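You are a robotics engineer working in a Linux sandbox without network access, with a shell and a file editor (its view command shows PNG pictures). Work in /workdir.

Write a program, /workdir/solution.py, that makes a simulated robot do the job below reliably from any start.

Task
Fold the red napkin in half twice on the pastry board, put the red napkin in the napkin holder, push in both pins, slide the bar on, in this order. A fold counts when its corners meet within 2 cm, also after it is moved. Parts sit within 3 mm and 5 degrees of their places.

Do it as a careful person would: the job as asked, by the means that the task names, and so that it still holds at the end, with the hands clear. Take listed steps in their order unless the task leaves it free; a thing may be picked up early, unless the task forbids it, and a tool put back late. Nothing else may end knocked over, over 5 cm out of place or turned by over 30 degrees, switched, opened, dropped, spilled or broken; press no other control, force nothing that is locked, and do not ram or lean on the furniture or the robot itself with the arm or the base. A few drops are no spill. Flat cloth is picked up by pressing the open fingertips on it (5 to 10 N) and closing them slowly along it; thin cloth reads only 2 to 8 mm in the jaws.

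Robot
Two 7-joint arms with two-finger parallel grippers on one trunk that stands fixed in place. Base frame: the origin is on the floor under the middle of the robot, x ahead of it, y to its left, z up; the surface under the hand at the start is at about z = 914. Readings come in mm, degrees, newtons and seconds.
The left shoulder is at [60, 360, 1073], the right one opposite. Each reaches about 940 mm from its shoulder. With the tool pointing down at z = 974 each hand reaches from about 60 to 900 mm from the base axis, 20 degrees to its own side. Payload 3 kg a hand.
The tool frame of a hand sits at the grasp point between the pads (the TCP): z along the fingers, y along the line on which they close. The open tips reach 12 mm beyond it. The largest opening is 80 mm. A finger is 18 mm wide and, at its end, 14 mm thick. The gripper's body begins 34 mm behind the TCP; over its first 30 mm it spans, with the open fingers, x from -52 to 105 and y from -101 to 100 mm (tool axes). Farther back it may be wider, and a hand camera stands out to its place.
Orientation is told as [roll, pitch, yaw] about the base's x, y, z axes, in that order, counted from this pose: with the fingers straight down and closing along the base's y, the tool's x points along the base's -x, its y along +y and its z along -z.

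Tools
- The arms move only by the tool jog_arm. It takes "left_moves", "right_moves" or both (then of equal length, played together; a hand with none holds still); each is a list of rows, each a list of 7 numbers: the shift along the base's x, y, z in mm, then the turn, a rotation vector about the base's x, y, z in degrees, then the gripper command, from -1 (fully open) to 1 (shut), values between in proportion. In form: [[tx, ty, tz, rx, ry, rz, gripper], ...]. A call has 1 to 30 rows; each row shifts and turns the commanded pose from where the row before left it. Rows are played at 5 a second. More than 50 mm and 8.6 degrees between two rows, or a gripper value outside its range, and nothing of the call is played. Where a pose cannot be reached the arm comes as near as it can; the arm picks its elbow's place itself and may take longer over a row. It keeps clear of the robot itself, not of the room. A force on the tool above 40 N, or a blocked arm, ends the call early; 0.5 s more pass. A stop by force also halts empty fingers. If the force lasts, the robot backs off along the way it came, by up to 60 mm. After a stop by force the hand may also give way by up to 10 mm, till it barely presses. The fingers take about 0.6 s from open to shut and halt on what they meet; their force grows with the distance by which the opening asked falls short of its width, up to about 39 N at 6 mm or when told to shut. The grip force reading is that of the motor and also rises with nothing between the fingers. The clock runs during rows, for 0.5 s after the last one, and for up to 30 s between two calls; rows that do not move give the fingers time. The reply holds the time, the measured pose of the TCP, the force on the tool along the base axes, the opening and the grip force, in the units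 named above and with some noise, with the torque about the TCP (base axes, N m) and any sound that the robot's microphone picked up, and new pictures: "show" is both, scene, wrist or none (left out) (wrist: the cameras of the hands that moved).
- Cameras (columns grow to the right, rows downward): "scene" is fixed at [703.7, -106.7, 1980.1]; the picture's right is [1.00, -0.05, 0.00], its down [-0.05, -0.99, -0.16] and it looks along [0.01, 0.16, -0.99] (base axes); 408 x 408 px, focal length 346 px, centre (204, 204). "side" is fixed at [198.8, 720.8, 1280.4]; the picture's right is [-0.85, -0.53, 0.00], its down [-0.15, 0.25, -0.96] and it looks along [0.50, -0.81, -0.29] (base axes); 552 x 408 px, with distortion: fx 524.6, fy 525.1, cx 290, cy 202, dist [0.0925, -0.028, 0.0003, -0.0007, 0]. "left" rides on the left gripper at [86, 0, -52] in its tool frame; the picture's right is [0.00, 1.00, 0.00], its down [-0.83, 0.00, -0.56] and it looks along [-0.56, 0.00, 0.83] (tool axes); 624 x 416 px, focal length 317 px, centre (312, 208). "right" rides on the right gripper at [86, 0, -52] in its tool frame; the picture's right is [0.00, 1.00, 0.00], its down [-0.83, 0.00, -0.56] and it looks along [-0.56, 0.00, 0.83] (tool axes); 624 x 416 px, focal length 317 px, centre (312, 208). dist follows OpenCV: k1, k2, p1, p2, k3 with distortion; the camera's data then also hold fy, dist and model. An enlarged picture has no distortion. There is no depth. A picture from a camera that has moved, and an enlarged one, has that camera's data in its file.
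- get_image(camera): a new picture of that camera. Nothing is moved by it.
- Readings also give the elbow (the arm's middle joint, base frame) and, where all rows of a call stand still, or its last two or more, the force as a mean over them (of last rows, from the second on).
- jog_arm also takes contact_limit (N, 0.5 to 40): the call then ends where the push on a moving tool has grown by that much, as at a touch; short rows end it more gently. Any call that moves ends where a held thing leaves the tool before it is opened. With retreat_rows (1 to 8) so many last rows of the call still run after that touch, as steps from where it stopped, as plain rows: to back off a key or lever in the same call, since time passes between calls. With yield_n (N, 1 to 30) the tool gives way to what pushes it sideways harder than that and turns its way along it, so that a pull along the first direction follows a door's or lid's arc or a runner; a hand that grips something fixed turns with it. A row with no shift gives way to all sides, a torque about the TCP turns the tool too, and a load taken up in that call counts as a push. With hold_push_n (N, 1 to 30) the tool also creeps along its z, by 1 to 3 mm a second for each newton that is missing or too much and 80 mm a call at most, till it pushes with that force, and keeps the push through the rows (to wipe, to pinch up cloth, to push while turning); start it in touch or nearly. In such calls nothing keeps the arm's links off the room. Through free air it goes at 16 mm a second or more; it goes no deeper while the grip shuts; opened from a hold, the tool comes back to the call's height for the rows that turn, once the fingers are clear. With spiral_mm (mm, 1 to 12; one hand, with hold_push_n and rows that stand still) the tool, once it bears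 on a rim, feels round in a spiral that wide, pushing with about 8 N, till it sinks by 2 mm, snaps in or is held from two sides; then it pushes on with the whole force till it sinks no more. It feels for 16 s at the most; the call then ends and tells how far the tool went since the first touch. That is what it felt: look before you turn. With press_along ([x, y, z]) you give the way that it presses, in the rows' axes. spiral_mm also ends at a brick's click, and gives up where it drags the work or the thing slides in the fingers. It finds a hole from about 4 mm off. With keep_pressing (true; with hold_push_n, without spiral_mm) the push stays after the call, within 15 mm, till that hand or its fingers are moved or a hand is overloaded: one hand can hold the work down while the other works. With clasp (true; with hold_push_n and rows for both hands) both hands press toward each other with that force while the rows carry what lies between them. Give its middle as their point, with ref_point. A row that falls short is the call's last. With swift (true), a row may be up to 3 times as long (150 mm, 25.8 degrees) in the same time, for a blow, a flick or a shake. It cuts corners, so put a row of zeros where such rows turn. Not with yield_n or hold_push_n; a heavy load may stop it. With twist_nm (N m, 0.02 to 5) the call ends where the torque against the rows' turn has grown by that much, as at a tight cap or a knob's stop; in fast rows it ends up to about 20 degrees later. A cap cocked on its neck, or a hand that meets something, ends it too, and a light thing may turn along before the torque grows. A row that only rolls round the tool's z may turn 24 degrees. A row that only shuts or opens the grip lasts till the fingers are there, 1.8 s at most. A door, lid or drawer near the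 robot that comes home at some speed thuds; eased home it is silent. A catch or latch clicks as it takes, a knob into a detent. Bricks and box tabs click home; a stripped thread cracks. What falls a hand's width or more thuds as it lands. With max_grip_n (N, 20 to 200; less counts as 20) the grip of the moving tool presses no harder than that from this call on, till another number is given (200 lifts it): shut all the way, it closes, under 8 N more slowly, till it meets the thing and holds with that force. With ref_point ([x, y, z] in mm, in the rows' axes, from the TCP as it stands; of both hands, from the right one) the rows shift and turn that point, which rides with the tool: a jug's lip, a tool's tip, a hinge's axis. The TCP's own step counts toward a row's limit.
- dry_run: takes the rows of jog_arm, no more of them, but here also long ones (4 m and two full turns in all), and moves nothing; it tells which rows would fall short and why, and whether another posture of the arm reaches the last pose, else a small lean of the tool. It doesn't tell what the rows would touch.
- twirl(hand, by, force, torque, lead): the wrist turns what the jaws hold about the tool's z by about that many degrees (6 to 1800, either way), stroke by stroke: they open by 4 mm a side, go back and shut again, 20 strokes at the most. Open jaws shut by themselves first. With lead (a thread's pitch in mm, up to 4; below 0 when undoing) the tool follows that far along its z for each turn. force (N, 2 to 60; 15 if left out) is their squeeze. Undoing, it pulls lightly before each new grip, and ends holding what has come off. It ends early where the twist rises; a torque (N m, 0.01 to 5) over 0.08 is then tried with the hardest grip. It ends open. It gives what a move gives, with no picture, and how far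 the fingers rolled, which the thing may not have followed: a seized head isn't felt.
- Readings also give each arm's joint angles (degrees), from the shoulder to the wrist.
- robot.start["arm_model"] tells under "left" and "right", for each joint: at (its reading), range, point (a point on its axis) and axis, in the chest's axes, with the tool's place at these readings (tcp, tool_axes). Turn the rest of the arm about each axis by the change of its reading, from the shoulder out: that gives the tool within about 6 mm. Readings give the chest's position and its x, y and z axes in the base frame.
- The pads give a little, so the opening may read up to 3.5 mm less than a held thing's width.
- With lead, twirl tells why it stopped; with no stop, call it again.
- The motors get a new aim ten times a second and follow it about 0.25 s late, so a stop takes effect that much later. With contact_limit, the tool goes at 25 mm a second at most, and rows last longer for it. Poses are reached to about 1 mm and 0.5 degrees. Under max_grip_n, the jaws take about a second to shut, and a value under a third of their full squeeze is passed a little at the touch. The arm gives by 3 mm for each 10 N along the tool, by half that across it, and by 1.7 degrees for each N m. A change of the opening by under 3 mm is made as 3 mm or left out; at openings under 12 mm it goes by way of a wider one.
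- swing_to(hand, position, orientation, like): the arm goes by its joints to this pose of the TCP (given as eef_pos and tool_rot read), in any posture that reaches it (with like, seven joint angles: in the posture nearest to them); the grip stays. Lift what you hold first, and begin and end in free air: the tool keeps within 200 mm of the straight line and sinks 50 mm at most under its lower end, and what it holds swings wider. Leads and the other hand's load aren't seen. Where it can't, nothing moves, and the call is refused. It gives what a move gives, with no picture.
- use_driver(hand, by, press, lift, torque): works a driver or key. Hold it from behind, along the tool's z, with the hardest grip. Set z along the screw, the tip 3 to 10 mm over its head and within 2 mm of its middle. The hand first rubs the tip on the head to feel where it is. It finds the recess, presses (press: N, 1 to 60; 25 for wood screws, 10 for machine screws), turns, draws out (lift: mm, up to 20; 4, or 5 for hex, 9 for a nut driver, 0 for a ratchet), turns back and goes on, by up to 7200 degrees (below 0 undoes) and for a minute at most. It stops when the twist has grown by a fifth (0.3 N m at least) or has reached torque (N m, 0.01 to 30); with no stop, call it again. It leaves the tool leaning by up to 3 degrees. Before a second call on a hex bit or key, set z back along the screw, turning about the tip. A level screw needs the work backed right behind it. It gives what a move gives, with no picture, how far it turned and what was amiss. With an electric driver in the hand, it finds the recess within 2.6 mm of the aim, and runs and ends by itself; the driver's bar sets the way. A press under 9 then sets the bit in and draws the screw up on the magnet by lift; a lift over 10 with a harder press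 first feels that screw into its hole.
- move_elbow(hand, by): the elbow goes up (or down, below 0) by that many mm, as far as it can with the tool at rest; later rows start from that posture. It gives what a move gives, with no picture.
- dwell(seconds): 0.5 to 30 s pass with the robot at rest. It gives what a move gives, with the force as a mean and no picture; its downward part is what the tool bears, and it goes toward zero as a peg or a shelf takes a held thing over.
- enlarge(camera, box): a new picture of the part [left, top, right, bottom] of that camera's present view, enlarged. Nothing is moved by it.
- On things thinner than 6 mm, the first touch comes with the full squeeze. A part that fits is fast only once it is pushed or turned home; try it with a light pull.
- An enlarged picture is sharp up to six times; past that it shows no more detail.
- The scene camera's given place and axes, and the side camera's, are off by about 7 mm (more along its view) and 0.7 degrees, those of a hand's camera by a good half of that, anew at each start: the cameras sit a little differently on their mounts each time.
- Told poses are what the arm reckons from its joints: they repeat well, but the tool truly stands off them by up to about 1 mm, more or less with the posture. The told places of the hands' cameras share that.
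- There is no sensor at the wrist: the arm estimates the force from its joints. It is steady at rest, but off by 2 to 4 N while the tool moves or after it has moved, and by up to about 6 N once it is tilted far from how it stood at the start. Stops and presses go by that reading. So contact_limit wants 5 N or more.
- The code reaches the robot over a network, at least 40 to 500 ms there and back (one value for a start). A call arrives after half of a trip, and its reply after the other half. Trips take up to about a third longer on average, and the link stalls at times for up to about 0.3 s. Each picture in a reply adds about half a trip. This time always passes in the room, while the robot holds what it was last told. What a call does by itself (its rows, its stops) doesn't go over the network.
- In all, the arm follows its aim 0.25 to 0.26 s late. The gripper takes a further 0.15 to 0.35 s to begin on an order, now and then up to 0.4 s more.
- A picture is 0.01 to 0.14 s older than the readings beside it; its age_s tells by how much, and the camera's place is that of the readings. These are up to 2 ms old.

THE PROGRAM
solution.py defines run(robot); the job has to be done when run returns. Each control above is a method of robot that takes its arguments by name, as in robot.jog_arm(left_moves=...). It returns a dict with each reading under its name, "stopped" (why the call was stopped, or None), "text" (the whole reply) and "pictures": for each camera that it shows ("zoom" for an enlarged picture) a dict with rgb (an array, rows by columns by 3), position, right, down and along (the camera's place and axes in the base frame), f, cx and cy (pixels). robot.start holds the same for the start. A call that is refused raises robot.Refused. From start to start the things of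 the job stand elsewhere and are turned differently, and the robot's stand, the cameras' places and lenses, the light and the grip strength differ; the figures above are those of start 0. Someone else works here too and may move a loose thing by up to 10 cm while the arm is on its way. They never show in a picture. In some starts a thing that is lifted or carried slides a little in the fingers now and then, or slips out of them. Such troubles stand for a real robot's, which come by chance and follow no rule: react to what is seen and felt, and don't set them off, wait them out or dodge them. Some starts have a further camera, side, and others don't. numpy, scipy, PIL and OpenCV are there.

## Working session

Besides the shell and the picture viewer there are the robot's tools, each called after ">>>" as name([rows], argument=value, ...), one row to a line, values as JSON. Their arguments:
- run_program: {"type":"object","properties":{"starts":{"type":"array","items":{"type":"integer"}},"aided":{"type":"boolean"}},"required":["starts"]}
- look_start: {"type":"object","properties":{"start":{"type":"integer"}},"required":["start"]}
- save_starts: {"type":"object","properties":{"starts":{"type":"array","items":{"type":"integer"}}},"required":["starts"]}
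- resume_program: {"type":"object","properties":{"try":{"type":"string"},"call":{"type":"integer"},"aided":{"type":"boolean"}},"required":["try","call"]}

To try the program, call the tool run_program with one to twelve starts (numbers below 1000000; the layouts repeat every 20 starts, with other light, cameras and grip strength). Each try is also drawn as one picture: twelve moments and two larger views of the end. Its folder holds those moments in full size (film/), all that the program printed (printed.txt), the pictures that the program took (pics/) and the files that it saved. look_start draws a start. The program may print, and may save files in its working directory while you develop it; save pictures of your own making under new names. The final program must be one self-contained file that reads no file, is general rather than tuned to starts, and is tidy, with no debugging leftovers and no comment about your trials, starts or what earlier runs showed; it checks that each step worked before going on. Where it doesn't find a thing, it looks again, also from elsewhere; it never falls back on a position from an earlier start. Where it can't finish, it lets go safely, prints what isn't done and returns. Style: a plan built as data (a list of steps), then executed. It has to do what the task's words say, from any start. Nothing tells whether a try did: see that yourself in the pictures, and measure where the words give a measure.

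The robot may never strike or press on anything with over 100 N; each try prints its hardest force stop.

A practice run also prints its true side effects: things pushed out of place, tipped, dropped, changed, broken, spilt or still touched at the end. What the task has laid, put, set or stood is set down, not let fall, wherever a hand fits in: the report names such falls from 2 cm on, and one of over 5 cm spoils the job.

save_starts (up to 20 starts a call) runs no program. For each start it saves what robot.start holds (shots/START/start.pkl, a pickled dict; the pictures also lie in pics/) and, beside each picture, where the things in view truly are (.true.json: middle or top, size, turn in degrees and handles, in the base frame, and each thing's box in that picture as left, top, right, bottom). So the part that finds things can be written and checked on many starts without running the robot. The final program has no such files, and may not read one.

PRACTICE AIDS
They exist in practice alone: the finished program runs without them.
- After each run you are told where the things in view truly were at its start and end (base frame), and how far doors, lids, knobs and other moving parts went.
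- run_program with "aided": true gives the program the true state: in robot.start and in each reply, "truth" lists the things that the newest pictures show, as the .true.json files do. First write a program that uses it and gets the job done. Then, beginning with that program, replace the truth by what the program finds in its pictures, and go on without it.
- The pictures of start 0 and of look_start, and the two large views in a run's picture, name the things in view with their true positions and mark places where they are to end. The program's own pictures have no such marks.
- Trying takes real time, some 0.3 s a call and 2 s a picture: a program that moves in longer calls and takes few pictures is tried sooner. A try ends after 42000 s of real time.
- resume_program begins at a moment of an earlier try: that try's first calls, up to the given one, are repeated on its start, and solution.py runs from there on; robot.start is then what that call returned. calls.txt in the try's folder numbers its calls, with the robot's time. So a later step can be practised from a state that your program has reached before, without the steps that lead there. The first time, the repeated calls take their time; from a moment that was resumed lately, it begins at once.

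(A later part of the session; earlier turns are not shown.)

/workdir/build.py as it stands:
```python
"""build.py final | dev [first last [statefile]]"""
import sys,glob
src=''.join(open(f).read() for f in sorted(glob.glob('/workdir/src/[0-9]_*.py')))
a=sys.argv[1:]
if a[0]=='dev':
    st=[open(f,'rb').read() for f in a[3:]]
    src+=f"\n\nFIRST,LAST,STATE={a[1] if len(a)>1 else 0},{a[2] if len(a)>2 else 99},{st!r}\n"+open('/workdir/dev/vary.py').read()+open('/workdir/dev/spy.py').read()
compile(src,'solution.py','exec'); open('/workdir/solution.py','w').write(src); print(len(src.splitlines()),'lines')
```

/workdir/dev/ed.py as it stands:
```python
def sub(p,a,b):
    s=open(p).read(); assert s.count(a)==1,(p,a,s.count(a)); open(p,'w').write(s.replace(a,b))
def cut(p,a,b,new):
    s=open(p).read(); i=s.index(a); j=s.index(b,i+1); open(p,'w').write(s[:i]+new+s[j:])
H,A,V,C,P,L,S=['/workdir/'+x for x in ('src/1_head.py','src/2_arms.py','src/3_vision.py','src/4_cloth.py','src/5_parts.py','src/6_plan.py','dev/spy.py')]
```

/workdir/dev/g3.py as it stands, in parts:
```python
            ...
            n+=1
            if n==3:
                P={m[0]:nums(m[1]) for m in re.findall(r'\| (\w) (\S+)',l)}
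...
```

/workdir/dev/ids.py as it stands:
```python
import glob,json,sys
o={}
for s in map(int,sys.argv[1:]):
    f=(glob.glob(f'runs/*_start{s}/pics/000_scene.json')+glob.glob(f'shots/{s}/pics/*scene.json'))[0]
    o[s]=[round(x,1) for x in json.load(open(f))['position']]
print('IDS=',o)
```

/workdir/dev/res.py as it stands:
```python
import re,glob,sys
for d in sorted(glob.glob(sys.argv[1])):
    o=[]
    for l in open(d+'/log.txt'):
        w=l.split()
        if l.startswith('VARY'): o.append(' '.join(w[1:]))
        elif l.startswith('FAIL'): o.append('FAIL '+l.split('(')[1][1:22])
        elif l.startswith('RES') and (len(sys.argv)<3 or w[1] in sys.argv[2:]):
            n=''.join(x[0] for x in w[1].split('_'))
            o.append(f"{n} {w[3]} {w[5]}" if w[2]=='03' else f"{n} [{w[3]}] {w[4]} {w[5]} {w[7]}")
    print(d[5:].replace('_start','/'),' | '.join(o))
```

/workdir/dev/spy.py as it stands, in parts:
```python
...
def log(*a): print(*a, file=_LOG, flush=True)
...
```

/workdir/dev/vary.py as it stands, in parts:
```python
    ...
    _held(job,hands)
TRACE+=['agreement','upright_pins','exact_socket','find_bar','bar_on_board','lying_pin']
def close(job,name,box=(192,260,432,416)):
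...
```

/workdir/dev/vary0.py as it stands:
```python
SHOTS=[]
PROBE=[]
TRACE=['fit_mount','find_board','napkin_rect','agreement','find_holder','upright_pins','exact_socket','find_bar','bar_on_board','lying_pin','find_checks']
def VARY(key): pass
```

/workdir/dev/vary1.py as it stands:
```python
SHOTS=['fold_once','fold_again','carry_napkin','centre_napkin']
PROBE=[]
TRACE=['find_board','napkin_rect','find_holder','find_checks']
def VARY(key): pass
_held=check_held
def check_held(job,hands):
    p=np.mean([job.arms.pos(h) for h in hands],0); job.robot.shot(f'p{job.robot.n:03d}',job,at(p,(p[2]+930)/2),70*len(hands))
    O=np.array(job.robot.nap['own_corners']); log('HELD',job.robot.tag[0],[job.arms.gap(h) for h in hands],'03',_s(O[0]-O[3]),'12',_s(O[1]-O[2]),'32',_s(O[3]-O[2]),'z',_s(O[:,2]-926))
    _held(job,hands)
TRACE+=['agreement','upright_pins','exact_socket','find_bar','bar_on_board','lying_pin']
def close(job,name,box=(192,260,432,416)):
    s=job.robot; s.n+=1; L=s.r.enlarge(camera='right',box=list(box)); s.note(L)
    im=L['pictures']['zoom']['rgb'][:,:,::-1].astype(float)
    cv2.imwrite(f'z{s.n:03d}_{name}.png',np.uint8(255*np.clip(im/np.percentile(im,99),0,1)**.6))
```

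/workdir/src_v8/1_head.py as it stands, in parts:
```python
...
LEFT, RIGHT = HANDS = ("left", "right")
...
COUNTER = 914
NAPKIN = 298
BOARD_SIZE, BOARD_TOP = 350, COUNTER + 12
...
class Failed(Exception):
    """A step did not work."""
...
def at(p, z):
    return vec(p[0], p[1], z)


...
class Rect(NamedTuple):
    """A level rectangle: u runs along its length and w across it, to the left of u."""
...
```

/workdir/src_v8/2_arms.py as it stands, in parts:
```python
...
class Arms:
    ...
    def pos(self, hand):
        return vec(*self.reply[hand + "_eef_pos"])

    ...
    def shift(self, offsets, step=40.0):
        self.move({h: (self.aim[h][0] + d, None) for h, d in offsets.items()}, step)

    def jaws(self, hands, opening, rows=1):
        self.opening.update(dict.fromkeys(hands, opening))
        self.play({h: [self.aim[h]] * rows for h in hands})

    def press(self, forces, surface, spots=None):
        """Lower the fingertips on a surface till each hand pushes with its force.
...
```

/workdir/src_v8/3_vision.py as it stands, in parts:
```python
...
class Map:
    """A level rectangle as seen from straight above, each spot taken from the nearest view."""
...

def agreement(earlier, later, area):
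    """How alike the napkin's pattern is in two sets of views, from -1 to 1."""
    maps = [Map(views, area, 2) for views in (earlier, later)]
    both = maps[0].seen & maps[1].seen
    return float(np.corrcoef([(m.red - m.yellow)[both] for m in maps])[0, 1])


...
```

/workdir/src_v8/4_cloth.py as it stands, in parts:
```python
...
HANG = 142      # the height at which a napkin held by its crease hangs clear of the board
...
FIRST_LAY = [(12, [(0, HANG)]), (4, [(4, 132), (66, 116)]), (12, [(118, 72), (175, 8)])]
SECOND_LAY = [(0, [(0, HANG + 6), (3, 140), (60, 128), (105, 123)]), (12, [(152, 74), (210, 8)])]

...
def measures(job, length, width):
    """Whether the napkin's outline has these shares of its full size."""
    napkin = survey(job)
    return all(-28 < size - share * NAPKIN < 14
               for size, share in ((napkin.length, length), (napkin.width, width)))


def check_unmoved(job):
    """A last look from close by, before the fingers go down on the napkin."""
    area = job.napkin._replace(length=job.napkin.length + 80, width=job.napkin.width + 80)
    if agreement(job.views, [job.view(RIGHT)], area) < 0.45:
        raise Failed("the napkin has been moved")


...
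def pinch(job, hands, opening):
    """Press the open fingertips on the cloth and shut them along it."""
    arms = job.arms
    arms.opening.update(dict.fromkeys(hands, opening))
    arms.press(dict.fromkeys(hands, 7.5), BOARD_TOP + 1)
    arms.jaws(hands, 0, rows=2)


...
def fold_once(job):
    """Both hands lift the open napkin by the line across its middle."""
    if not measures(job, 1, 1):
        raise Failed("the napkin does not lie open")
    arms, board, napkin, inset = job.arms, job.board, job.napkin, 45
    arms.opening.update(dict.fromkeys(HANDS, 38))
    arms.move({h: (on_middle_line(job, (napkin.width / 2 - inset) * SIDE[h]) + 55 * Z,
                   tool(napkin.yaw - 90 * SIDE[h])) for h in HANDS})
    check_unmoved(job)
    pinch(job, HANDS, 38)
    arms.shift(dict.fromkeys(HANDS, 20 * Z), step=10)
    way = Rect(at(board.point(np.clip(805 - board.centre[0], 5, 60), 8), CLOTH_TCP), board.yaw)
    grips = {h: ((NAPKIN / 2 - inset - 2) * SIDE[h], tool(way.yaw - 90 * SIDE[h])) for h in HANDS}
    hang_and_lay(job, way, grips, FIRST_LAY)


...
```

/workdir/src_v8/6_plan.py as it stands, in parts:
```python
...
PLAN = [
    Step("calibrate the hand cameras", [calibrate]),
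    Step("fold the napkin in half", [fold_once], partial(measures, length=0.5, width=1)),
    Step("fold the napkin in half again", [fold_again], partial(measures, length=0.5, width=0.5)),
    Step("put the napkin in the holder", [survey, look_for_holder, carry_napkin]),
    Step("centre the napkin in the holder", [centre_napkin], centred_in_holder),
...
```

```bash
cd /workdir && python3 - <<'E'
exec(open('dev/ed.py').read())
sub(H,"NAPKIN = 298","NAPKIN = 296")
sub(V,'''def agreement(earlier, later, area):
    """How alike the napkin's pattern is in two sets of views, from -1 to 1."""
    maps = [Map(views, area, 2) for views in (earlier, later)]
''','''def agreement(earlier, later, area, shift=0.0):
    """How alike the napkin's pattern is in earlier views and, shifted, in a later one."""
    maps = Map(earlier, area, 2), Map([later], area._replace(centre=area.centre + shift), 2)
''')
sub(C,'''def check_unmoved(job):
    """A last look from close by, before the fingers go down on the napkin."""
    area = job.napkin._replace(length=job.napkin.length + 80, width=job.napkin.width + 80)
    if agreement(job.views, [job.view(RIGHT)], area) < 0.45:
        raise Failed("the napkin has been moved")
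''','''def check_unmoved(job, view):
    """A last look from close by, before the fingers go down on the napkin."""
    area = job.napkin._replace(length=job.napkin.length + 80, width=job.napkin.width + 80)
    if agreement(job.views, view, area) < 0.45:
        raise Failed("the napkin has been moved")


def survey_error(job, hand):
    """How far along the napkin the checks under a hand lie from where the survey put them."""
    view = job.view(hand)
    check_unmoved(job, view)
    under = Rect(at(job.arms.pos(hand), BOARD_TOP + 1), job.napkin.yaw, 120, 100)
    shifts = np.outer(np.arange(-5, 5.5, 0.5), under.u)
    return max(shifts, key=partial(agreement, job.views, view, under))
''')
sub(C,"-28 < size - share * NAPKIN < 14","-27 < size - share * NAPKIN < 15")
sub(C,'''    arms, board, napkin, inset = job.arms, job.board, job.napkin, 45
    arms.opening.update(dict.fromkeys(HANDS, 38))
''','''    arms, board, napkin, inset = job.arms, job.board, job.napkin, 45
''')
sub(C,'''    check_unmoved(job)
    pinch(job, HANDS, 38)
''','''    arms.shift({h: survey_error(job, h) for h in HANDS})
    pinch(job, HANDS, 44)
''')
sub(C,'''    arms.opening.update(dict.fromkeys(hands, opening))
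    arms.press(dict.fromkeys(hands, 7.5)''','''    arms.jaws(hands, opening)
    arms.press(dict.fromkeys(hands, 7.5)''')
sub(C,"(NAPKIN / 2 - inset - 2)","(NAPKIN / 2 - inset - 1)")
s=open(C).read().replace("check_unmoved(job)\n","check_unmoved(job, job.view(RIGHT))\n"); open(C,'w').write(s)
sub(C,"[(0, [(0, HANG + 6), (3, 140), (60, 128), (105, 123)]), (12, [(152, 74), (210, 8)])]","[(0, [(0, HANG + 4), (3, 134), (60, 119), (105, 114)]), (12, [(150, 68), (205, 8)])]")
E
cp dev/vary1.py dev/vary.py; sed -i "s/TRACE+=\['agreement',/TRACE+=['survey_error',/" dev/vary.py dev/vary1.py; grep -n agreement dev/vary0.py; python3 dev/ids.py 6 26 46 112 122 7 27 67 107 105 54 42 >> dev/vary.py
cat >> dev/vary.py <<'E'
TAB={105:-12,54:-12,6:-12,27:-12,112:-12,26:-24,42:-24,7:-24,122:-24,46:-5,67:-5,107:-5}
def VARY(key):
    global GX
    GX=TAB[key]; log('VARY',GX)
TEST=[p._replace(tries=1) for p in PLAN[:4]]
E
python3 build.py dev 0 5
```

```text
3:TRACE=['fit_mount','find_board','napkin_rect','agreement','find_holder','upright_pins','exact_socket','find_bar','bar_on_board','lying_pin','find_checks']
1464 lines
```

>>> run_program(starts=[6,26,46,112,122,7,27,67,107,105,54,42], aided=true)

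```text
start 6: the program ran to its end; ended at 111 s after 84 calls; force stops 0; side effects: none; picture: runs/063_start6/film.png
truly, at the start (base frame, mm): red napkin middle [724.0, -9.0, 926.0], its own corners [[575.0, 132.0, 915.0], [579.0, -149.0, 915.0], [873.0, -154.0, 927.0], [870.0, 140.0, 927.0]], 97% lying open; pastry board top [807.0, -38.0, 926.0], turned -90.0 degrees; napkin holder top [690.0, -350.0, 922.0], turned 0.0 degrees; weight bar middle [669.0, 257.0, 923.0], turned 4.0 degrees; brass pin middle [705.0, 327.0, 946.0], turned -57.0 degrees; brass pin middle [747.0, 354.0, 946.0], turned -57.0 degrees; bottle stopper middle [661.0, 203.0, 924.0], turned -174.0 degrees; pin block middle [726.0, 341.0, 924.0], turned 33.0 degrees; napkin holder middle [690.0, -350.0, 927.0], turned 0.0 degrees; pastry board middle [807.0, -38.0, 920.0], turned -90.0 degrees
truly, at the end (base frame, mm): red napkin middle [691.0, -353.0, 925.0], its own corners [[761.0, -279.0, 923.0], [749.0, -278.0, 923.0], [776.0, -302.0, 923.0], [764.0, -282.0, 925.0]], 26% lying open; pastry board top [807.0, -38.0, 926.0], turned -90.0 degrees; napkin holder top [690.0, -350.0, 922.0], turned 0.0 degrees; weight bar middle [669.0, 257.0, 923.0], turned 4.0 degrees; brass pin middle [705.0, 327.0, 946.0], turned -57.0 degrees; brass pin middle [747.0, 354.0, 946.0], turned -57.0 degrees; napkin holder middle [690.0, -350.0, 927.0], turned 0.0 degrees; pin block middle [726.0, 341.0, 924.0], turned 33.0 degrees; bottle stopper middle [661.0, 203.0, 924.0], turned -174.0 degrees; cutlery drawer middle [736.0, -305.0, 786.0], slid to 0.0 (shut 0.0, open 380.0); wrap drawer middle [740.0, 477.0, 789.0], slid to 0.0 (shut 0.0, open 380.0); towel drawer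 middle [737.0, 122.0, 787.0], slid to 0.0 (shut 0.0, open 380.0); pastry board middle [807.0, -38.0, 920.0], turned -90.0 degrees; tea towel middle [960.0, 451.0, 917.0], its own corners [[793.0, 565.0, 915.0], [795.0, 561.0, 917.0], [802.0, 562.0, 918.0], [807.0, 562.0, 920.0]], 27% lying open
truly, parts that move: cutlery drawer slides from 0 (shut) to 380 (open) mm: 0 at the start, 0 to 0 on the way, 0 at the end; towel drawer slides from 0 (shut) to 380 (open) mm: 0 at the start, 0 to 0 on the way, 0 at the end; wrap drawer slides from 0 (shut) to 380 (open) mm: 0 at the start, 0 to 0 on the way, 0 at the end
Done.

start 26: the program ran to its end; ended at 105 s after 84 calls; force stops 0; side effects: none; picture: runs/063_start26/film.png
truly, at the start (base frame, mm): red napkin middle [724.0, -9.0, 926.0], its own corners [[575.0, 132.0, 915.0], [579.0, -149.0, 915.0], [873.0, -154.0, 927.0], [870.0, 140.0, 927.0]], 97% lying open; pastry board top [807.0, -38.0, 926.0], turned -90.0 degrees; napkin holder top [690.0, -350.0, 922.0], turned 0.0 degrees; weight bar middle [669.0, 257.0, 923.0], turned 4.0 degrees; brass pin middle [705.0, 327.0, 946.0], turned -57.0 degrees; brass pin middle [747.0, 354.0, 946.0], turned -57.0 degrees; bottle stopper middle [661.0, 203.0, 924.0], turned -174.0 degrees; napkin holder middle [690.0, -350.0, 927.0], turned 0.0 degrees; pin block middle [726.0, 341.0, 924.0], turned 33.0 degrees; pastry board middle [807.0, -38.0, 920.0], turned -90.0 degrees; cutlery drawer middle [736.0, -305.0, 786.0], slid to 0.0 (shut 0.0, open 380.0)
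truly, at the end (base frame, mm): red napkin middle [690.0, -353.0, 925.0], its own corners [[759.0, -279.0, 925.0], [752.0, -281.0, 924.0], [772.0, -291.0, 923.0], [758.0, -279.0, 927.0]], 26% lying open; pastry board top [807.0, -38.0, 926.0], turned -90.0 degrees; napkin holder top [690.0, -350.0, 922.0], turned 0.0 degrees; weight bar middle [669.0, 257.0, 923.0], turned 4.0 degrees; brass pin middle [705.0, 327.0, 946.0], turned -57.0 degrees; brass pin middle [747.0, 354.0, 946.0], turned -57.0 degrees; napkin holder middle [690.0, -350.0, 927.0], turned 0.0 degrees; pin block middle [726.0, 341.0, 924.0], turned 33.0 degrees; bottle stopper middle [661.0, 203.0, 924.0], turned -174.0 degrees; cutlery drawer middle [736.0, -305.0, 786.0], slid to 0.0 (shut 0.0, open 380.0); wrap drawer middle [740.0, 477.0, 789.0], slid to 0.0 (shut 0.0, open 380.0); towel drawer middle [737.0, 122.0, 787.0], slid to 0.0 (shut 0.0, open 380.0); pastry board middle [807.0, -38.0, 920.0], turned -90.0 degrees; tea towel middle [960.0, 451.0, 917.0], its own corners [[793.0, 565.0, 915.0], [795.0, 561.0, 917.0], [802.0, 562.0, 918.0], [807.0, 562.0, 920.0]], 27% lying open
truly, parts that move: cutlery drawer slides from 0 (shut) to 380 (open) mm: 0 at the start, 0 to 0 on the way, 0 at the end; towel drawer slides from 0 (shut) to 380 (open) mm: 0 at the start, 0 to 0 on the way, 0 at the end; wrap drawer slides from 0 (shut) to 380 (open) mm: 0 at the start, 0 to 0 on the way, 0 at the end
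Done.

start 46: the program ran to its end; ended at 122 s after 83 calls; force stops 0; side effects: none; picture: runs/063_start46/film.png
truly, at the start (base frame, mm): red napkin middle [724.0, -9.0, 926.0], its own corners [[575.0, 132.0, 915.0], [579.0, -149.0, 915.0], [873.0, -154.0, 927.0], [870.0, 140.0, 927.0]], 97% lying open; pastry board top [807.0, -38.0, 926.0], turned -90.0 degrees; napkin holder top [690.0, -350.0, 922.0], turned 0.0 degrees; weight bar middle [669.0, 257.0, 923.0], turned 4.0 degrees; brass pin middle [705.0, 327.0, 946.0], turned -57.0 degrees; brass pin middle [747.0, 354.0, 946.0], turned -57.0 degrees; bottle stopper middle [661.0, 203.0, 924.0], turned -174.0 degrees; napkin holder middle [690.0, -350.0, 927.0], turned 0.0 degrees; pin block middle [726.0, 341.0, 924.0], turned 33.0 degrees; pastry board middle [807.0, -38.0, 920.0], turned -90.0 degrees; cutlery drawer middle [736.0, -305.0, 786.0], slid to 0.0 (shut 0.0, open 380.0); towel drawer middle [737.0, 122.0, 787.0], slid to 0.0 (shut 0.0, open 380.0)
truly, at the end (base frame, mm): red napkin middle [692.0, -355.0, 924.0], its own corners [[760.0, -281.0, 924.0], [758.0, -283.0, 923.0], [766.0, -288.0, 923.0], [763.0, -282.0, 925.0]], 26% lying open; pastry board top [807.0, -38.0, 926.0], turned -90.0 degrees; napkin holder top [690.0, -350.0, 922.0], turned 0.0 degrees; weight bar middle [669.0, 257.0, 923.0], turned 4.0 degrees; brass pin middle [705.0, 327.0, 946.0], turned -57.0 degrees; brass pin middle [747.0, 354.0, 946.0], turned -57.0 degrees; napkin holder middle [690.0, -350.0, 927.0], turned 0.0 degrees; pin block middle [726.0, 341.0, 924.0], turned 33.0 degrees; bottle stopper middle [661.0, 203.0, 924.0], turned -174.0 degrees; cutlery drawer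 middle [736.0, -305.0, 786.0], slid to 0.0 (shut 0.0, open 380.0); wrap drawer middle [740.0, 477.0, 789.0], slid to 0.0 (shut 0.0, open 380.0); towel drawer middle [737.0, 122.0, 787.0], slid to 0.0 (shut 0.0, open 380.0); pastry board middle [807.0, -38.0, 920.0], turned -90.0 degrees; tea towel middle [960.0, 451.0, 917.0], its own corners [[793.0, 565.0, 915.0], [795.0, 561.0, 917.0], [802.0, 562.0, 918.0], [807.0, 562.0, 920.0]], 27% lying open
truly, parts that move: cutlery drawer slides from 0 (shut) to 380 (open) mm: 0 at the start, 0 to 0 on the way, 0 at the end; towel drawer slides from 0 (shut) to 380 (open) mm: 0 at the start, 0 to 0 on the way, 0 at the end; wrap drawer slides from 0 (shut) to 380 (open) mm: 0 at the start, 0 to 0 on the way, 0 at the end
Done.

start 112: the program ran to its end; ended at 128 s after 79 calls; force stops 0; side effects: none; picture: runs/063_start112/film.png
truly, at the start (base frame, mm): red napkin middle [731.0, 40.0, 927.0], its own corners [[583.0, 181.0, 915.0], [587.0, -100.0, 915.0], [880.0, -105.0, 927.0], [877.0, 189.0, 927.0]], 97% lying open; pastry board top [786.0, 19.0, 926.0], turned -88.0 degrees; napkin holder top [690.0, -300.0, 922.0], turned 0.0 degrees; weight bar middle [778.0, 369.0, 923.0], turned -91.0 degrees; brass pin middle [672.0, 322.0, 946.0], turned -58.0 degrees; brass pin middle [714.0, 348.0, 946.0], turned -58.0 degrees; napkin holder middle [690.0, -300.0, 927.0], turned 0.0 degrees; bottle stopper middle [661.0, 253.0, 924.0], turned -174.0 degrees; pastry board middle [786.0, 19.0, 920.0], turned -88.0 degrees; pin block middle [693.0, 335.0, 924.0], turned 32.0 degrees; cutlery drawer middle [736.0, -255.0, 786.0], slid to 0.0 (shut 0.0, open 380.0)
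truly, at the end (base frame, mm): red napkin middle [691.0, -301.0, 925.0], its own corners [[763.0, -227.0, 926.0], [752.0, -225.0, 923.0], [765.0, -241.0, 923.0], [764.0, -228.0, 927.0]], 25% lying open; pastry board top [786.0, 19.0, 926.0], turned -88.0 degrees; napkin holder top [690.0, -300.0, 922.0], turned 0.0 degrees; weight bar middle [778.0, 369.0, 923.0], turned -91.0 degrees; brass pin middle [672.0, 322.0, 946.0], turned -58.0 degrees; brass pin middle [714.0, 348.0, 946.0], turned -58.0 degrees; napkin holder middle [690.0, -300.0, 927.0], turned 0.0 degrees; pin block middle [693.0, 335.0, 924.0], turned 32.0 degrees; bottle stopper middle [661.0, 253.0, 924.0], turned -174.0 degrees; cutlery drawer middle [736.0, -255.0, 786.0], slid to 0.0 (shut 0.0, open 380.0); towel drawer middle [737.0, 172.0, 787.0], slid to 0.0 (shut 0.0, open 380.0); wrap drawer middle [740.0, 527.0, 789.0], slid to 0.0 (shut 0.0, open 380.0); pastry board middle [786.0, 19.0, 920.0], turned -88.0 degrees; tea towel middle [960.0, 501.0, 917.0], its own corners [[793.0, 615.0, 915.0], [795.0, 611.0, 917.0], [802.0, 612.0, 918.0], [807.0, 612.0, 920.0]], 27% lying open
truly, parts that move: cutlery drawer slides from 0 (shut) to 380 (open) mm: 0 at the start, 0 to 0 on the way, 0 at the end; towel drawer slides from 0 (shut) to 380 (open) mm: 0 at the start, 0 to 0 on the way, 0 at the end; wrap drawer slides from 0 (shut) to 380 (open) mm: 0 at the start, 0 to 0 on the way, 0 at the end
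Done.

start 122: the program ran to its end; ended at 115 s after 79 calls; force stops 0; side effects: none; picture: runs/063_start122/film.png
truly, at the start (base frame, mm): red napkin middle [750.0, 35.0, 927.0], its own corners [[593.0, 166.0, 915.0], [612.0, -114.0, 927.0], [908.0, -101.0, 927.0], [887.0, 192.0, 926.0]], 97% lying open; pastry board top [792.0, 6.0, 926.0], turned -91.0 degrees; napkin holder top [690.0, -300.0, 922.0], turned 0.0 degrees; weight bar middle [701.0, 310.0, 923.0], turned 5.0 degrees; brass pin middle [705.0, 397.0, 946.0], turned -71.0 degrees; brass pin middle [752.0, 413.0, 946.0], turned -71.0 degrees; bottle stopper middle [661.0, 253.0, 924.0], turned -174.0 degrees; napkin holder middle [690.0, -300.0, 927.0], turned 0.0 degrees; pin block middle [728.0, 405.0, 924.0], turned 19.0 degrees; pastry board middle [792.0, 6.0, 920.0], turned -91.0 degrees
truly, at the end (base frame, mm): red napkin middle [691.0, -302.0, 925.0], its own corners [[762.0, -228.0, 925.0], [754.0, -229.0, 923.0], [759.0, -235.0, 923.0], [763.0, -230.0, 925.0]], 26% lying open; pastry board top [793.0, 6.0, 926.0], turned -91.0 degrees; napkin holder top [690.0, -300.0, 922.0], turned 0.0 degrees; weight bar middle [701.0, 310.0, 923.0], turned 5.0 degrees; brass pin middle [705.0, 397.0, 946.0], turned -71.0 degrees; brass pin middle [752.0, 413.0, 946.0], turned -71.0 degrees; napkin holder middle [690.0, -300.0, 927.0], turned 0.0 degrees; bottle stopper middle [661.0, 253.0, 924.0], turned -174.0 degrees; pin block middle [728.0, 405.0, 924.0], turned 19.0 degrees; cutlery drawer middle [736.0, -255.0, 786.0], slid to 0.0 (shut 0.0, open 380.0); towel drawer middle [737.0, 172.0, 787.0], slid to 0.0 (shut 0.0, open 380.0); wrap drawer middle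 [740.0, 527.0, 789.0], slid to 0.0 (shut 0.0, open 380.0); pastry board middle [793.0, 6.0, 920.0], turned -91.0 degrees; tea towel middle [960.0, 501.0, 917.0], its own corners [[793.0, 615.0, 915.0], [795.0, 611.0, 917.0], [802.0, 612.0, 918.0], [807.0, 612.0, 920.0]], 27% lying open
truly, parts that move: cutlery drawer slides from 0 (shut) to 380 (open) mm: 0 at the start, 0 to 0 on the way, 0 at the end; towel drawer slides from 0 (shut) to 380 (open) mm: 0 at the start, 0 to 0 on the way, 0 at the end; wrap drawer slides from 0 (shut) to 380 (open) mm: 0 at the start, 0 to 0 on the way, 0 at the end
Done.

start 7: the program ran to its end; ended at 116 s after 82 calls; force stops 0; side effects: none; picture: runs/063_start7/film.png
truly, at the start (base frame, mm): red napkin middle [752.0, -31.0, 927.0], its own corners [[602.0, 110.0, 920.0], [606.0, -171.0, 927.0], [902.0, -176.0, 927.0], [898.0, 118.0, 927.0]], 98% lying open; pastry board top [784.0, -22.0, 926.0], turned -93.0 degrees; napkin holder top [690.0, -350.0, 922.0], turned 0.0 degrees; weight bar middle [572.0, 313.0, 923.0], turned 88.0 degrees; brass pin middle [673.0, 274.0, 946.0], turned -74.0 degrees; brass pin middle [721.0, 288.0, 946.0], turned -74.0 degrees; pin block middle [697.0, 281.0, 924.0], turned 16.0 degrees; bottle stopper middle [661.0, 203.0, 924.0], turned -174.0 degrees; napkin holder middle [690.0, -350.0, 927.0], turned 0.0 degrees; pastry board middle [784.0, -22.0, 920.0], turned -93.0 degrees
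truly, at the end (base frame, mm): red napkin middle [692.0, -349.0, 924.0], its own corners [[760.0, -274.0, 925.0], [760.0, -277.0, 923.0], [767.0, -285.0, 923.0], [760.0, -276.0, 926.0]], 25% lying open; pastry board top [784.0, -22.0, 926.0], turned -93.0 degrees; napkin holder top [690.0, -350.0, 922.0], turned 0.0 degrees; weight bar middle [572.0, 313.0, 923.0], turned 88.0 degrees; brass pin middle [673.0, 274.0, 946.0], turned -74.0 degrees; brass pin middle [721.0, 288.0, 946.0], turned -74.0 degrees; napkin holder middle [690.0, -350.0, 927.0], turned 0.0 degrees; pin block middle [697.0, 281.0, 924.0], turned 16.0 degrees; bottle stopper middle [661.0, 203.0, 924.0], turned -174.0 degrees; cutlery drawer middle [736.0, -305.0, 786.0], slid to 0.0 (shut 0.0, open 380.0); wrap drawer middle [740.0, 477.0, 789.0], slid to 0.0 (shut 0.0, open 380.0); towel drawer middle [737.0, 122.0, 787.0], slid to 0.0 (shut 0.0, open 380.0); pastry board middle [784.0, -22.0, 920.0], turned -93.0 degrees; tea towel middle [960.0, 451.0, 917.0], its own corners [[793.0, 565.0, 915.0], [795.0, 561.0, 917.0], [802.0, 562.0, 918.0], [807.0, 562.0, 920.0]], 27% lying open
truly, parts that move: cutlery drawer slides from 0 (shut) to 380 (open) mm: 0 at the start, 0 to 0 on the way, 0 at the end; towel drawer slides from 0 (shut) to 380 (open) mm: 0 at the start, 0 to 0 on the way, 0 at the end; wrap drawer slides from 0 (shut) to 380 (open) mm: 0 at the start, 0 to 0 on the way, 0 at the end
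Done.

start 27: the program ran to its end; ended at 127 s after 81 calls; force stops 0; side effects: none; picture: runs/063_start27/film.png
truly, at the start (base frame, mm): red napkin middle [752.0, -31.0, 927.0], its own corners [[602.0, 110.0, 920.0], [606.0, -171.0, 927.0], [902.0, -176.0, 927.0], [898.0, 118.0, 927.0]], 98% lying open; pastry board top [784.0, -22.0, 926.0], turned -93.0 degrees; napkin holder top [690.0, -350.0, 922.0], turned 0.0 degrees; weight bar middle [572.0, 313.0, 923.0], turned 88.0 degrees; brass pin middle [673.0, 274.0, 946.0], turned -74.0 degrees; brass pin middle [721.0, 288.0, 946.0], turned -74.0 degrees; bottle stopper middle [661.0, 203.0, 924.0], turned -174.0 degrees; pin block middle [697.0, 281.0, 924.0], turned 16.0 degrees; napkin holder middle [690.0, -350.0, 927.0], turned 0.0 degrees
truly, at the end (base frame, mm): red napkin middle [692.0, -351.0, 925.0], its own corners [[761.0, -276.0, 924.0], [750.0, -275.0, 923.0], [770.0, -290.0, 923.0], [762.0, -277.0, 926.0]], 25% lying open; pastry board top [784.0, -22.0, 926.0], turned -93.0 degrees; napkin holder top [690.0, -350.0, 922.0], turned 0.0 degrees; weight bar middle [572.0, 313.0, 923.0], turned 88.0 degrees; brass pin middle [673.0, 274.0, 946.0], turned -74.0 degrees; brass pin middle [721.0, 288.0, 946.0], turned -74.0 degrees; napkin holder middle [690.0, -350.0, 927.0], turned 0.0 degrees; pin block middle [697.0, 281.0, 924.0], turned 16.0 degrees; bottle stopper middle [661.0, 203.0, 924.0], turned -174.0 degrees; cutlery drawer middle [736.0, -305.0, 786.0], slid to 0.0 (shut 0.0, open 380.0); wrap drawer middle [740.0, 477.0, 789.0], slid to 0.0 (shut 0.0, open 380.0); towel drawer middle [737.0, 122.0, 787.0], slid to 0.0 (shut 0.0, open 380.0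); pastry board middle [784.0, -22.0, 920.0], turned -93.0 degrees; tea towel middle [960.0, 451.0, 917.0], its own corners [[793.0, 565.0, 915.0], [795.0, 561.0, 917.0], [802.0, 562.0, 918.0], [807.0, 562.0, 920.0]], 27% lying open
truly, parts that move: cutlery drawer slides from 0 (shut) to 380 (open) mm: 0 at the start, 0 to 0 on the way, 0 at the end; towel drawer slides from 0 (shut) to 380 (open) mm: 0 at the start, 0 to 0 on the way, 0 at the end; wrap drawer slides from 0 (shut) to 380 (open) mm: 0 at the start, 0 to 0 on the way, 0 at the end
Done.

start 67: the program ran to its end; ended at 115 s after 80 calls; force stops 0; side effects: none; picture: runs/063_start67/film.png
truly, at the start (base frame, mm): red napkin middle [752.0, -31.0, 927.0], its own corners [[602.0, 110.0, 920.0], [606.0, -171.0, 927.0], [902.0, -176.0, 927.0], [898.0, 118.0, 927.0]], 98% lying open; pastry board top [784.0, -22.0, 926.0], turned -93.0 degrees; napkin holder top [690.0, -350.0, 922.0], turned 0.0 degrees; weight bar middle [572.0, 313.0, 923.0], turned 88.0 degrees; brass pin middle [673.0, 274.0, 946.0], turned -74.0 degrees; brass pin middle [721.0, 288.0, 946.0], turned -74.0 degrees; napkin holder middle [690.0, -350.0, 927.0], turned 0.0 degrees; bottle stopper middle [661.0, 203.0, 924.0], turned -174.0 degrees; pin block middle [697.0, 281.0, 924.0], turned 16.0 degrees; pastry board middle [784.0, -22.0, 920.0], turned -93.0 degrees; cutlery drawer middle [736.0, -305.0, 786.0], slid to 0.0 (shut 0.0, open 380.0)
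truly, at the end (base frame, mm): red napkin middle [693.0, -355.0, 925.0], its own corners [[764.0, -283.0, 925.0], [758.0, -283.0, 924.0], [769.0, -291.0, 923.0], [765.0, -282.0, 926.0]], 27% lying open; pastry board top [784.0, -22.0, 926.0], turned -93.0 degrees; napkin holder top [690.0, -350.0, 922.0], turned 0.0 degrees; weight bar middle [572.0, 313.0, 923.0], turned 88.0 degrees; brass pin middle [673.0, 274.0, 946.0], turned -74.0 degrees; brass pin middle [721.0, 288.0, 946.0], turned -74.0 degrees; napkin holder middle [690.0, -350.0, 927.0], turned 0.0 degrees; pin block middle [697.0, 281.0, 924.0], turned 16.0 degrees; bottle stopper middle [661.0, 203.0, 924.0], turned -174.0 degrees; cutlery drawer middle [736.0, -305.0, 786.0], slid to 0.0 (shut 0.0, open 380.0); wrap drawer middle [740.0, 477.0, 789.0], slid to 0.0 (shut 0.0, open 380.0); towel drawer middle [737.0, 122.0, 787.0], slid to 0.0 (shut 0.0, open 380.0); pastry board middle [784.0, -22.0, 920.0], turned -93.0 degrees; tea towel middle [960.0, 451.0, 917.0], its own corners [[793.0, 565.0, 915.0], [795.0, 561.0, 917.0], [802.0, 562.0, 918.0], [807.0, 562.0, 920.0]], 27% lying open
truly, parts that move: cutlery drawer slides from 0 (shut) to 380 (open) mm: 0 at the start, 0 to 0 on the way, 0 at the end; towel drawer slides from 0 (shut) to 380 (open) mm: 0 at the start, 0 to 0 on the way, 0 at the end; wrap drawer slides from 0 (shut) to 380 (open) mm: 0 at the start, 0 to 0 on the way, 0 at the end
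Done.

start 107: the program ran to its end; ended at 138 s after 81 calls; force stops 0; side effects: none; picture: runs/063_start107/film.png
truly, at the start (base frame, mm): red napkin middle [752.0, -31.0, 927.0], its own corners [[602.0, 110.0, 920.0], [606.0, -171.0, 927.0], [902.0, -176.0, 927.0], [898.0, 118.0, 927.0]], 98% lying open; pastry board top [784.0, -22.0, 926.0], turned -93.0 degrees; napkin holder top [690.0, -350.0, 922.0], turned 0.0 degrees; weight bar middle [572.0, 313.0, 923.0], turned 88.0 degrees; brass pin middle [673.0, 274.0, 946.0], turned -74.0 degrees; brass pin middle [721.0, 288.0, 946.0], turned -74.0 degrees; bottle stopper middle [661.0, 203.0, 924.0], turned -174.0 degrees; pin block middle [697.0, 281.0, 924.0], turned 16.0 degrees; napkin holder middle [690.0, -350.0, 927.0], turned 0.0 degrees; pastry board middle [784.0, -22.0, 920.0], turned -93.0 degrees; cutlery drawer middle [736.0, -305.0, 786.0], slid to 0.0 (shut 0.0, open 380.0)
truly, at the end (base frame, mm): red napkin middle [692.0, -353.0, 924.0], its own corners [[763.0, -280.0, 925.0], [759.0, -282.0, 924.0], [768.0, -287.0, 923.0], [763.0, -279.0, 926.0]], 26% lying open; pastry board top [784.0, -22.0, 926.0], turned -93.0 degrees; napkin holder top [690.0, -350.0, 922.0], turned 0.0 degrees; weight bar middle [572.0, 313.0, 923.0], turned 88.0 degrees; brass pin middle [673.0, 274.0, 946.0], turned -74.0 degrees; brass pin middle [721.0, 288.0, 946.0], turned -74.0 degrees; napkin holder middle [690.0, -350.0, 927.0], turned 0.0 degrees; pin block middle [697.0, 281.0, 924.0], turned 16.0 degrees; bottle stopper middle [661.0, 203.0, 924.0], turned -174.0 degrees; cutlery drawer middle [736.0, -305.0, 786.0], slid to 0.0 (shut 0.0, open 380.0); wrap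 drawer middle [740.0, 477.0, 789.0], slid to 0.0 (shut 0.0, open 380.0); towel drawer middle [737.0, 122.0, 787.0], slid to 0.0 (shut 0.0, open 380.0); pastry board middle [784.0, -22.0, 920.0], turned -93.0 degrees; tea towel middle [960.0, 451.0, 917.0], its own corners [[793.0, 565.0, 915.0], [795.0, 561.0, 917.0], [802.0, 562.0, 918.0], [807.0, 562.0, 920.0]], 27% lying open
truly, parts that move: cutlery drawer slides from 0 (shut) to 380 (open) mm: 0 at the start, 0 to 0 on the way, 0 at the end; towel drawer slides from 0 (shut) to 380 (open) mm: 0 at the start, 0 to 0 on the way, 0 at the end; wrap drawer slides from 0 (shut) to 380 (open) mm: 0 at the start, 0 to 0 on the way, 0 at the end
Done.

start 105: the program ran to its end; ended at 130 s after 81 calls; force stops 0; side effects: none; picture: runs/063_start105/film.png
truly, at the start (base frame, mm): red napkin middle [722.0, 29.0, 928.0], its own corners [[573.0, 172.0, 927.0], [573.0, -108.0, 927.0], [869.0, -119.0, 927.0], [871.0, 175.0, 927.0]], 96% lying open; pastry board top [730.0, 24.0, 926.0], turned -93.0 degrees; napkin holder top [690.0, -300.0, 922.0], turned 0.0 degrees; weight bar middle [722.0, 313.0, 923.0], turned 5.0 degrees; brass pin middle [602.0, 401.0, 946.0], turned -60.0 degrees; brass pin middle [646.0, 426.0, 946.0], turned -60.0 degrees; bottle stopper middle [661.0, 253.0, 924.0], turned -174.0 degrees; pin block middle [624.0, 414.0, 924.0], turned 30.0 degrees; pastry board middle [730.0, 24.0, 920.0], turned -93.0 degrees; napkin holder middle [690.0, -300.0, 927.0], turned 0.0 degrees
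truly, at the end (base frame, mm): red napkin middle [693.0, -304.0, 925.0], its own corners [[761.0, -231.0, 923.0], [752.0, -230.0, 923.0], [773.0, -245.0, 923.0], [768.0, -234.0, 926.0]], 27% lying open; pastry board top [730.0, 24.0, 926.0], turned -93.0 degrees; napkin holder top [690.0, -300.0, 922.0], turned 0.0 degrees; weight bar middle [722.0, 313.0, 923.0], turned 5.0 degrees; brass pin middle [602.0, 401.0, 946.0], turned -60.0 degrees; brass pin middle [646.0, 426.0, 946.0], turned -60.0 degrees; napkin holder middle [690.0, -300.0, 927.0], turned 0.0 degrees; pin block middle [624.0, 414.0, 924.0], turned 30.0 degrees; bottle stopper middle [661.0, 253.0, 924.0], turned -174.0 degrees; cutlery drawer middle [736.0, -255.0, 786.0], slid to 0.0 (shut 0.0, open 380.0); towel drawer middle [737.0, 172.0, 787.0], slid to 0.0 (shut 0.0, open 380.0); pastry board middle [730.0, 24.0, 920.0], turned -93.0 degrees; wrap drawer middle [740.0, 527.0, 789.0], slid to 0.0 (shut 0.0, open 380.0); tea towel middle [960.0, 501.0, 917.0], its own corners [[793.0, 615.0, 915.0], [795.0, 611.0, 917.0], [802.0, 612.0, 918.0], [807.0, 612.0, 920.0]], 27% lying open
truly, parts that move: cutlery drawer slides from 0 (shut) to 380 (open) mm: 0 at the start, 0 to 0 on the way, 0 at the end; towel drawer slides from 0 (shut) to 380 (open) mm: 0 at the start, 0 to 0 on the way, 0 at the end; wrap drawer slides from 0 (shut) to 380 (open) mm: 0 at the start, 0 to 0 on the way, 0 at the end
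Done.

start 54: the program ran to its end; ended at 107 s after 80 calls; force stops 0; side effects: none; picture: runs/063_start54/film.png
truly, at the start (base frame, mm): red napkin middle [747.0, -16.0, 926.0], its own corners [[592.0, 119.0, 915.0], [615.0, -165.0, 915.0], [903.0, -152.0, 927.0], [886.0, 140.0, 927.0]], 96% lying open; pastry board top [817.0, -31.0, 926.0], turned -89.0 degrees; napkin holder top [690.0, -350.0, 922.0], turned 0.0 degrees; weight bar middle [666.0, 273.0, 923.0], turned 1.0 degrees; brass pin middle [682.0, 367.0, 946.0], turned -108.0 degrees; brass pin middle [730.0, 351.0, 946.0], turned -108.0 degrees; napkin holder middle [690.0, -350.0, 927.0], turned 0.0 degrees; pin block middle [706.0, 359.0, 924.0], turned -18.0 degrees; bottle stopper middle [661.0, 203.0, 924.0], turned -174.0 degrees; pastry board middle [817.0, -31.0, 920.0], turned -89.0 degrees; cutlery drawer middle [736.0, -305.0, 786.0], slid to 0.0 (shut 0.0, open 380.0)
truly, at the end (base frame, mm): red napkin middle [693.0, -357.0, 925.0], its own corners [[763.0, -284.0, 924.0], [753.0, -282.0, 923.0], [783.0, -307.0, 923.0], [763.0, -283.0, 925.0]], 28% lying open; pastry board top [817.0, -31.0, 926.0], turned -89.0 degrees; napkin holder top [690.0, -350.0, 922.0], turned 0.0 degrees; weight bar middle [666.0, 273.0, 923.0], turned 1.0 degrees; brass pin middle [682.0, 367.0, 946.0], turned -108.0 degrees; brass pin middle [730.0, 351.0, 946.0], turned -108.0 degrees; napkin holder middle [690.0, -350.0, 927.0], turned 0.0 degrees; pin block middle [706.0, 359.0, 924.0], turned -18.0 degrees; bottle stopper middle [661.0, 203.0, 924.0], turned -174.0 degrees; cutlery drawer middle [736.0, -305.0, 786.0], slid to 0.0 (shut 0.0, open 380.0);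 wrap drawer middle [740.0, 477.0, 789.0], slid to 0.0 (shut 0.0, open 380.0); towel drawer middle [737.0, 122.0, 787.0], slid to 0.0 (shut 0.0, open 380.0); pastry board middle [817.0, -31.0, 920.0], turned -89.0 degrees; tea towel middle [960.0, 451.0, 917.0], its own corners [[793.0, 565.0, 915.0], [795.0, 561.0, 917.0], [802.0, 562.0, 918.0], [807.0, 562.0, 920.0]], 27% lying open
truly, parts that move: cutlery drawer slides from 0 (shut) to 380 (open) mm: 0 at the start, 0 to 0 on the way, 0 at the end; towel drawer slides from 0 (shut) to 380 (open) mm: 0 at the start, 0 to 0 on the way, 0 at the end; wrap drawer slides from 0 (shut) to 380 (open) mm: 0 at the start, 0 to 0 on the way, 0 at the end
Done.

start 42: the program ran to its end; ended at 128 s after 81 calls; force stops 0; side effects: none; picture: runs/063_start42/film.png
truly, at the start (base frame, mm): red napkin middle [750.0, 35.0, 927.0], its own corners [[593.0, 166.0, 915.0], [612.0, -114.0, 927.0], [908.0, -101.0, 927.0], [887.0, 192.0, 926.0]], 97% lying open; pastry board top [792.0, 6.0, 926.0], turned -91.0 degrees; napkin holder top [690.0, -300.0, 922.0], turned 0.0 degrees; weight bar middle [701.0, 310.0, 923.0], turned 5.0 degrees; brass pin middle [705.0, 397.0, 946.0], turned -71.0 degrees; brass pin middle [752.0, 413.0, 946.0], turned -71.0 degrees; napkin holder middle [690.0, -300.0, 927.0], turned 0.0 degrees; pastry board middle [792.0, 6.0, 920.0], turned -91.0 degrees; bottle stopper middle [661.0, 253.0, 924.0], turned -174.0 degrees; cutlery drawer middle [736.0, -255.0, 786.0], slid to 0.0 (shut 0.0, open 380.0)
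truly, at the end (base frame, mm): red napkin middle [693.0, -303.0, 926.0], its own corners [[759.0, -228.0, 931.0], [735.0, -260.0, 924.0], [768.0, -241.0, 923.0], [762.0, -230.0, 932.0]], 26% lying open; pastry board top [793.0, 6.0, 926.0], turned -91.0 degrees; napkin holder top [690.0, -300.0, 922.0], turned 0.0 degrees; weight bar middle [701.0, 310.0, 923.0], turned 5.0 degrees; brass pin middle [705.0, 397.0, 946.0], turned -71.0 degrees; brass pin middle [752.0, 413.0, 946.0], turned -71.0 degrees; napkin holder middle [690.0, -300.0, 927.0], turned 0.0 degrees; bottle stopper middle [661.0, 253.0, 924.0], turned -174.0 degrees; pin block middle [728.0, 405.0, 924.0], turned 19.0 degrees; cutlery drawer middle [736.0, -255.0, 786.0], slid to 0.0 (shut 0.0, open 380.0); towel drawer middle [737.0, 172.0, 787.0], slid to 0.0 (shut 0.0, open 380.0); wrap drawer middle [740.0, 527.0, 789.0], slid to 0.0 (shut 0.0, open 380.0); pastry board middle [793.0, 6.0, 920.0], turned -91.0 degrees; tea towel middle [960.0, 501.0, 917.0], its own corners [[793.0, 615.0, 915.0], [795.0, 611.0, 917.0], [802.0, 612.0, 918.0], [807.0, 612.0, 920.0]], 27% lying open
truly, parts that move: cutlery drawer slides from 0 (shut) to 380 (open) mm: 0 at the start, 0 to 0 on the way, 0 at the end; towel drawer slides from 0 (shut) to 380 (open) mm: 0 at the start, 0 to 0 on the way, 0 at the end; wrap drawer slides from 0 (shut) to 380 (open) mm: 0 at the start, 0 to 0 on the way, 0 at the end
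Done.
```

```bash
cd /workdir; python3 dev/res.py 'runs/063*' | cut -c1-200; sed -i 's/if n==3:/if n==(5 if act=="fold_once" else 3):/' dev/g3.py; python3 dev/g3.py 'runs/063*' | cut -c1-60; grep -h "survey_error" runs/063*/log.txt | tr -d ' \n' | sed 's/=survey_error//g'
```

```text
063/105 -12 | fo -3,0,0 -4,2,0 | fa [31] -18,15,0 -28,13,0 -8,12,2 | cn [26] -12,14,0 -21,15,0 -5,11,3
063/107 -5 | fo -3,1,0 -4,2,0 | fa [14] -8,9,2 -11,7,1 -8,11,3 | cn [10] -5,7,2 -9,5,1 -5,8,3
063/112 -12 | fo -31,0,0 -3,2,0 | fa [25] -7,17,2 -18,17,0 -7,17,4 | cn [21] -2,14,3 -13,16,0 -1,13,4
063/122 -24 | fo -5,1,0 -4,2,0 | fa [11] 2,10,1 -6,6,0 3,10,2 | cn [9] 3,7,2 -5,6,0 4,5,2
063/26 -24 | fo -3,1,0 -5,2,0 | fa [23] -17,10,2 -22,5,1 -20,11,4 | cn [22] -13,12,2 -20,10,1 -14,12,4
063/27 -12 | fo -3,2,0 -4,3,0 | fa [30] -13,18,0 -24,18,0 -13,18,2 | cn [25] -9,14,1 -20,15,0 -8,13,3
063/42 -24 | fo -4,1,0 -4,2,0 | fa [70] -31,63,3 -39,7,0 -20,63,0 | cn [41] -9,13,8 -33,-19,1 -6,11,9
063/46 -5 | fo -31,0,-3 -6,0,0 | fa [11] -7,8,1 -9,5,0 -5,8,3 | cn [9] -6,7,1 -8,5,0 -3,6,2
063/54 -12 | fo -3,1,-1 -4,2,0 | fa [43] -30,19,0 -40,17,-1 -31,21,1 | cn [39] -20,23,1 -30,25,0 -20,24,2
063/6 -12 | fo -4,1,0 -2,3,0 | fa [44] -26,28,0 -35,27,0 -22,28,1 | cn [36] -15,23,0 -27,24,0 -12,20,2
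063/67 -5 | fo -3,1,0 -4,3,0 | fa [16] -7,12,2 -12,10,1 -6,13,3 | cn [14] -5,8,2 -11,8,1 -4,9,3
063/7 -24 | fo -3,1,0 -5,2,0 | fa [7] 3,6,0 3,1,0 3,3,2 | cn [13] -7,11,2 -7,8,0 -7,9,3
063/105 l -0 in46 r +1 in46 -3,0,0 | y+0.7 x-85 39.6/10.7/55
063/107 l -2 in46 r +1 in47 -3,1,0 | y-1.8 x-77 40.4/6.6/55.
063/112 l -2 in46 r +2 in48 -31,0,0 | y+4.8 x-79 39.9/8.6/56
063/122 l -0 in47 r +1 in46 -5,1,0 | y-1.4 x-97 39.9/6.7/56.
063/26 l +2 in48 r +1 in47 -3,1,0 | y+1.1 x-95 40.1/10.3/55.
063/27 l -1 in48 r +1 in46 -3,2,0 | y-0.1 x-84 40.0/9.5/55.0
063/42 l +2 in47 r -1 in45 -4,1,0 | y-1.1 x-96 39.1/9.2/56.1
063/46 l -1 in47 r +0 in45 -31,0,-3 | y+3.5 x-71 39.9/8.8/55
063/54 l +2 in47 r +2 in46 -3,1,-1 | y-0.3 x-83 39.8/9.2/54.
063/6 l -0 in47 r +0 in46 -4,1,0 | y+1.4 x-85 39.4/7.5/54.3 
063/67 l +0 in47 r +2 in45 -3,1,0 | y-2.0 x-76 40.0/8.5/55.9
063/7 l +1 in45 r +1 in47 -3,1,0 | y+1.4 x-96 40.2/12.2/55.7
[0.0,-0.0,0.0][0.0,-0.0,0.0][0.5,0.0,0.0][0.0,0.0,0.0][0.5,0.0,0.0][-0.5,-0.0,-0.0][0.5,0.0,0.0][0.5,0.0,0.0][-1.0,-0.0,-0.0][0.0,0.0,0.0][1.5,0.0,0.0][0.5,0.0,0.0][-0.5,-0.0,-0.0][0.5,0.0,0.0][-0.5,-0.0,-0.0][-0.5,-0.0,-0.0][-0.5,-0.0,-0.0][0.0,0.0,0.0][0.0,0.0,0.0][0.5,0.0,0.0][-1.0,-0.0,-0.0][-0.5,-0.0,-0.0][0.5,0.0,0.0][-0.5,-0.0,-0.0]
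```

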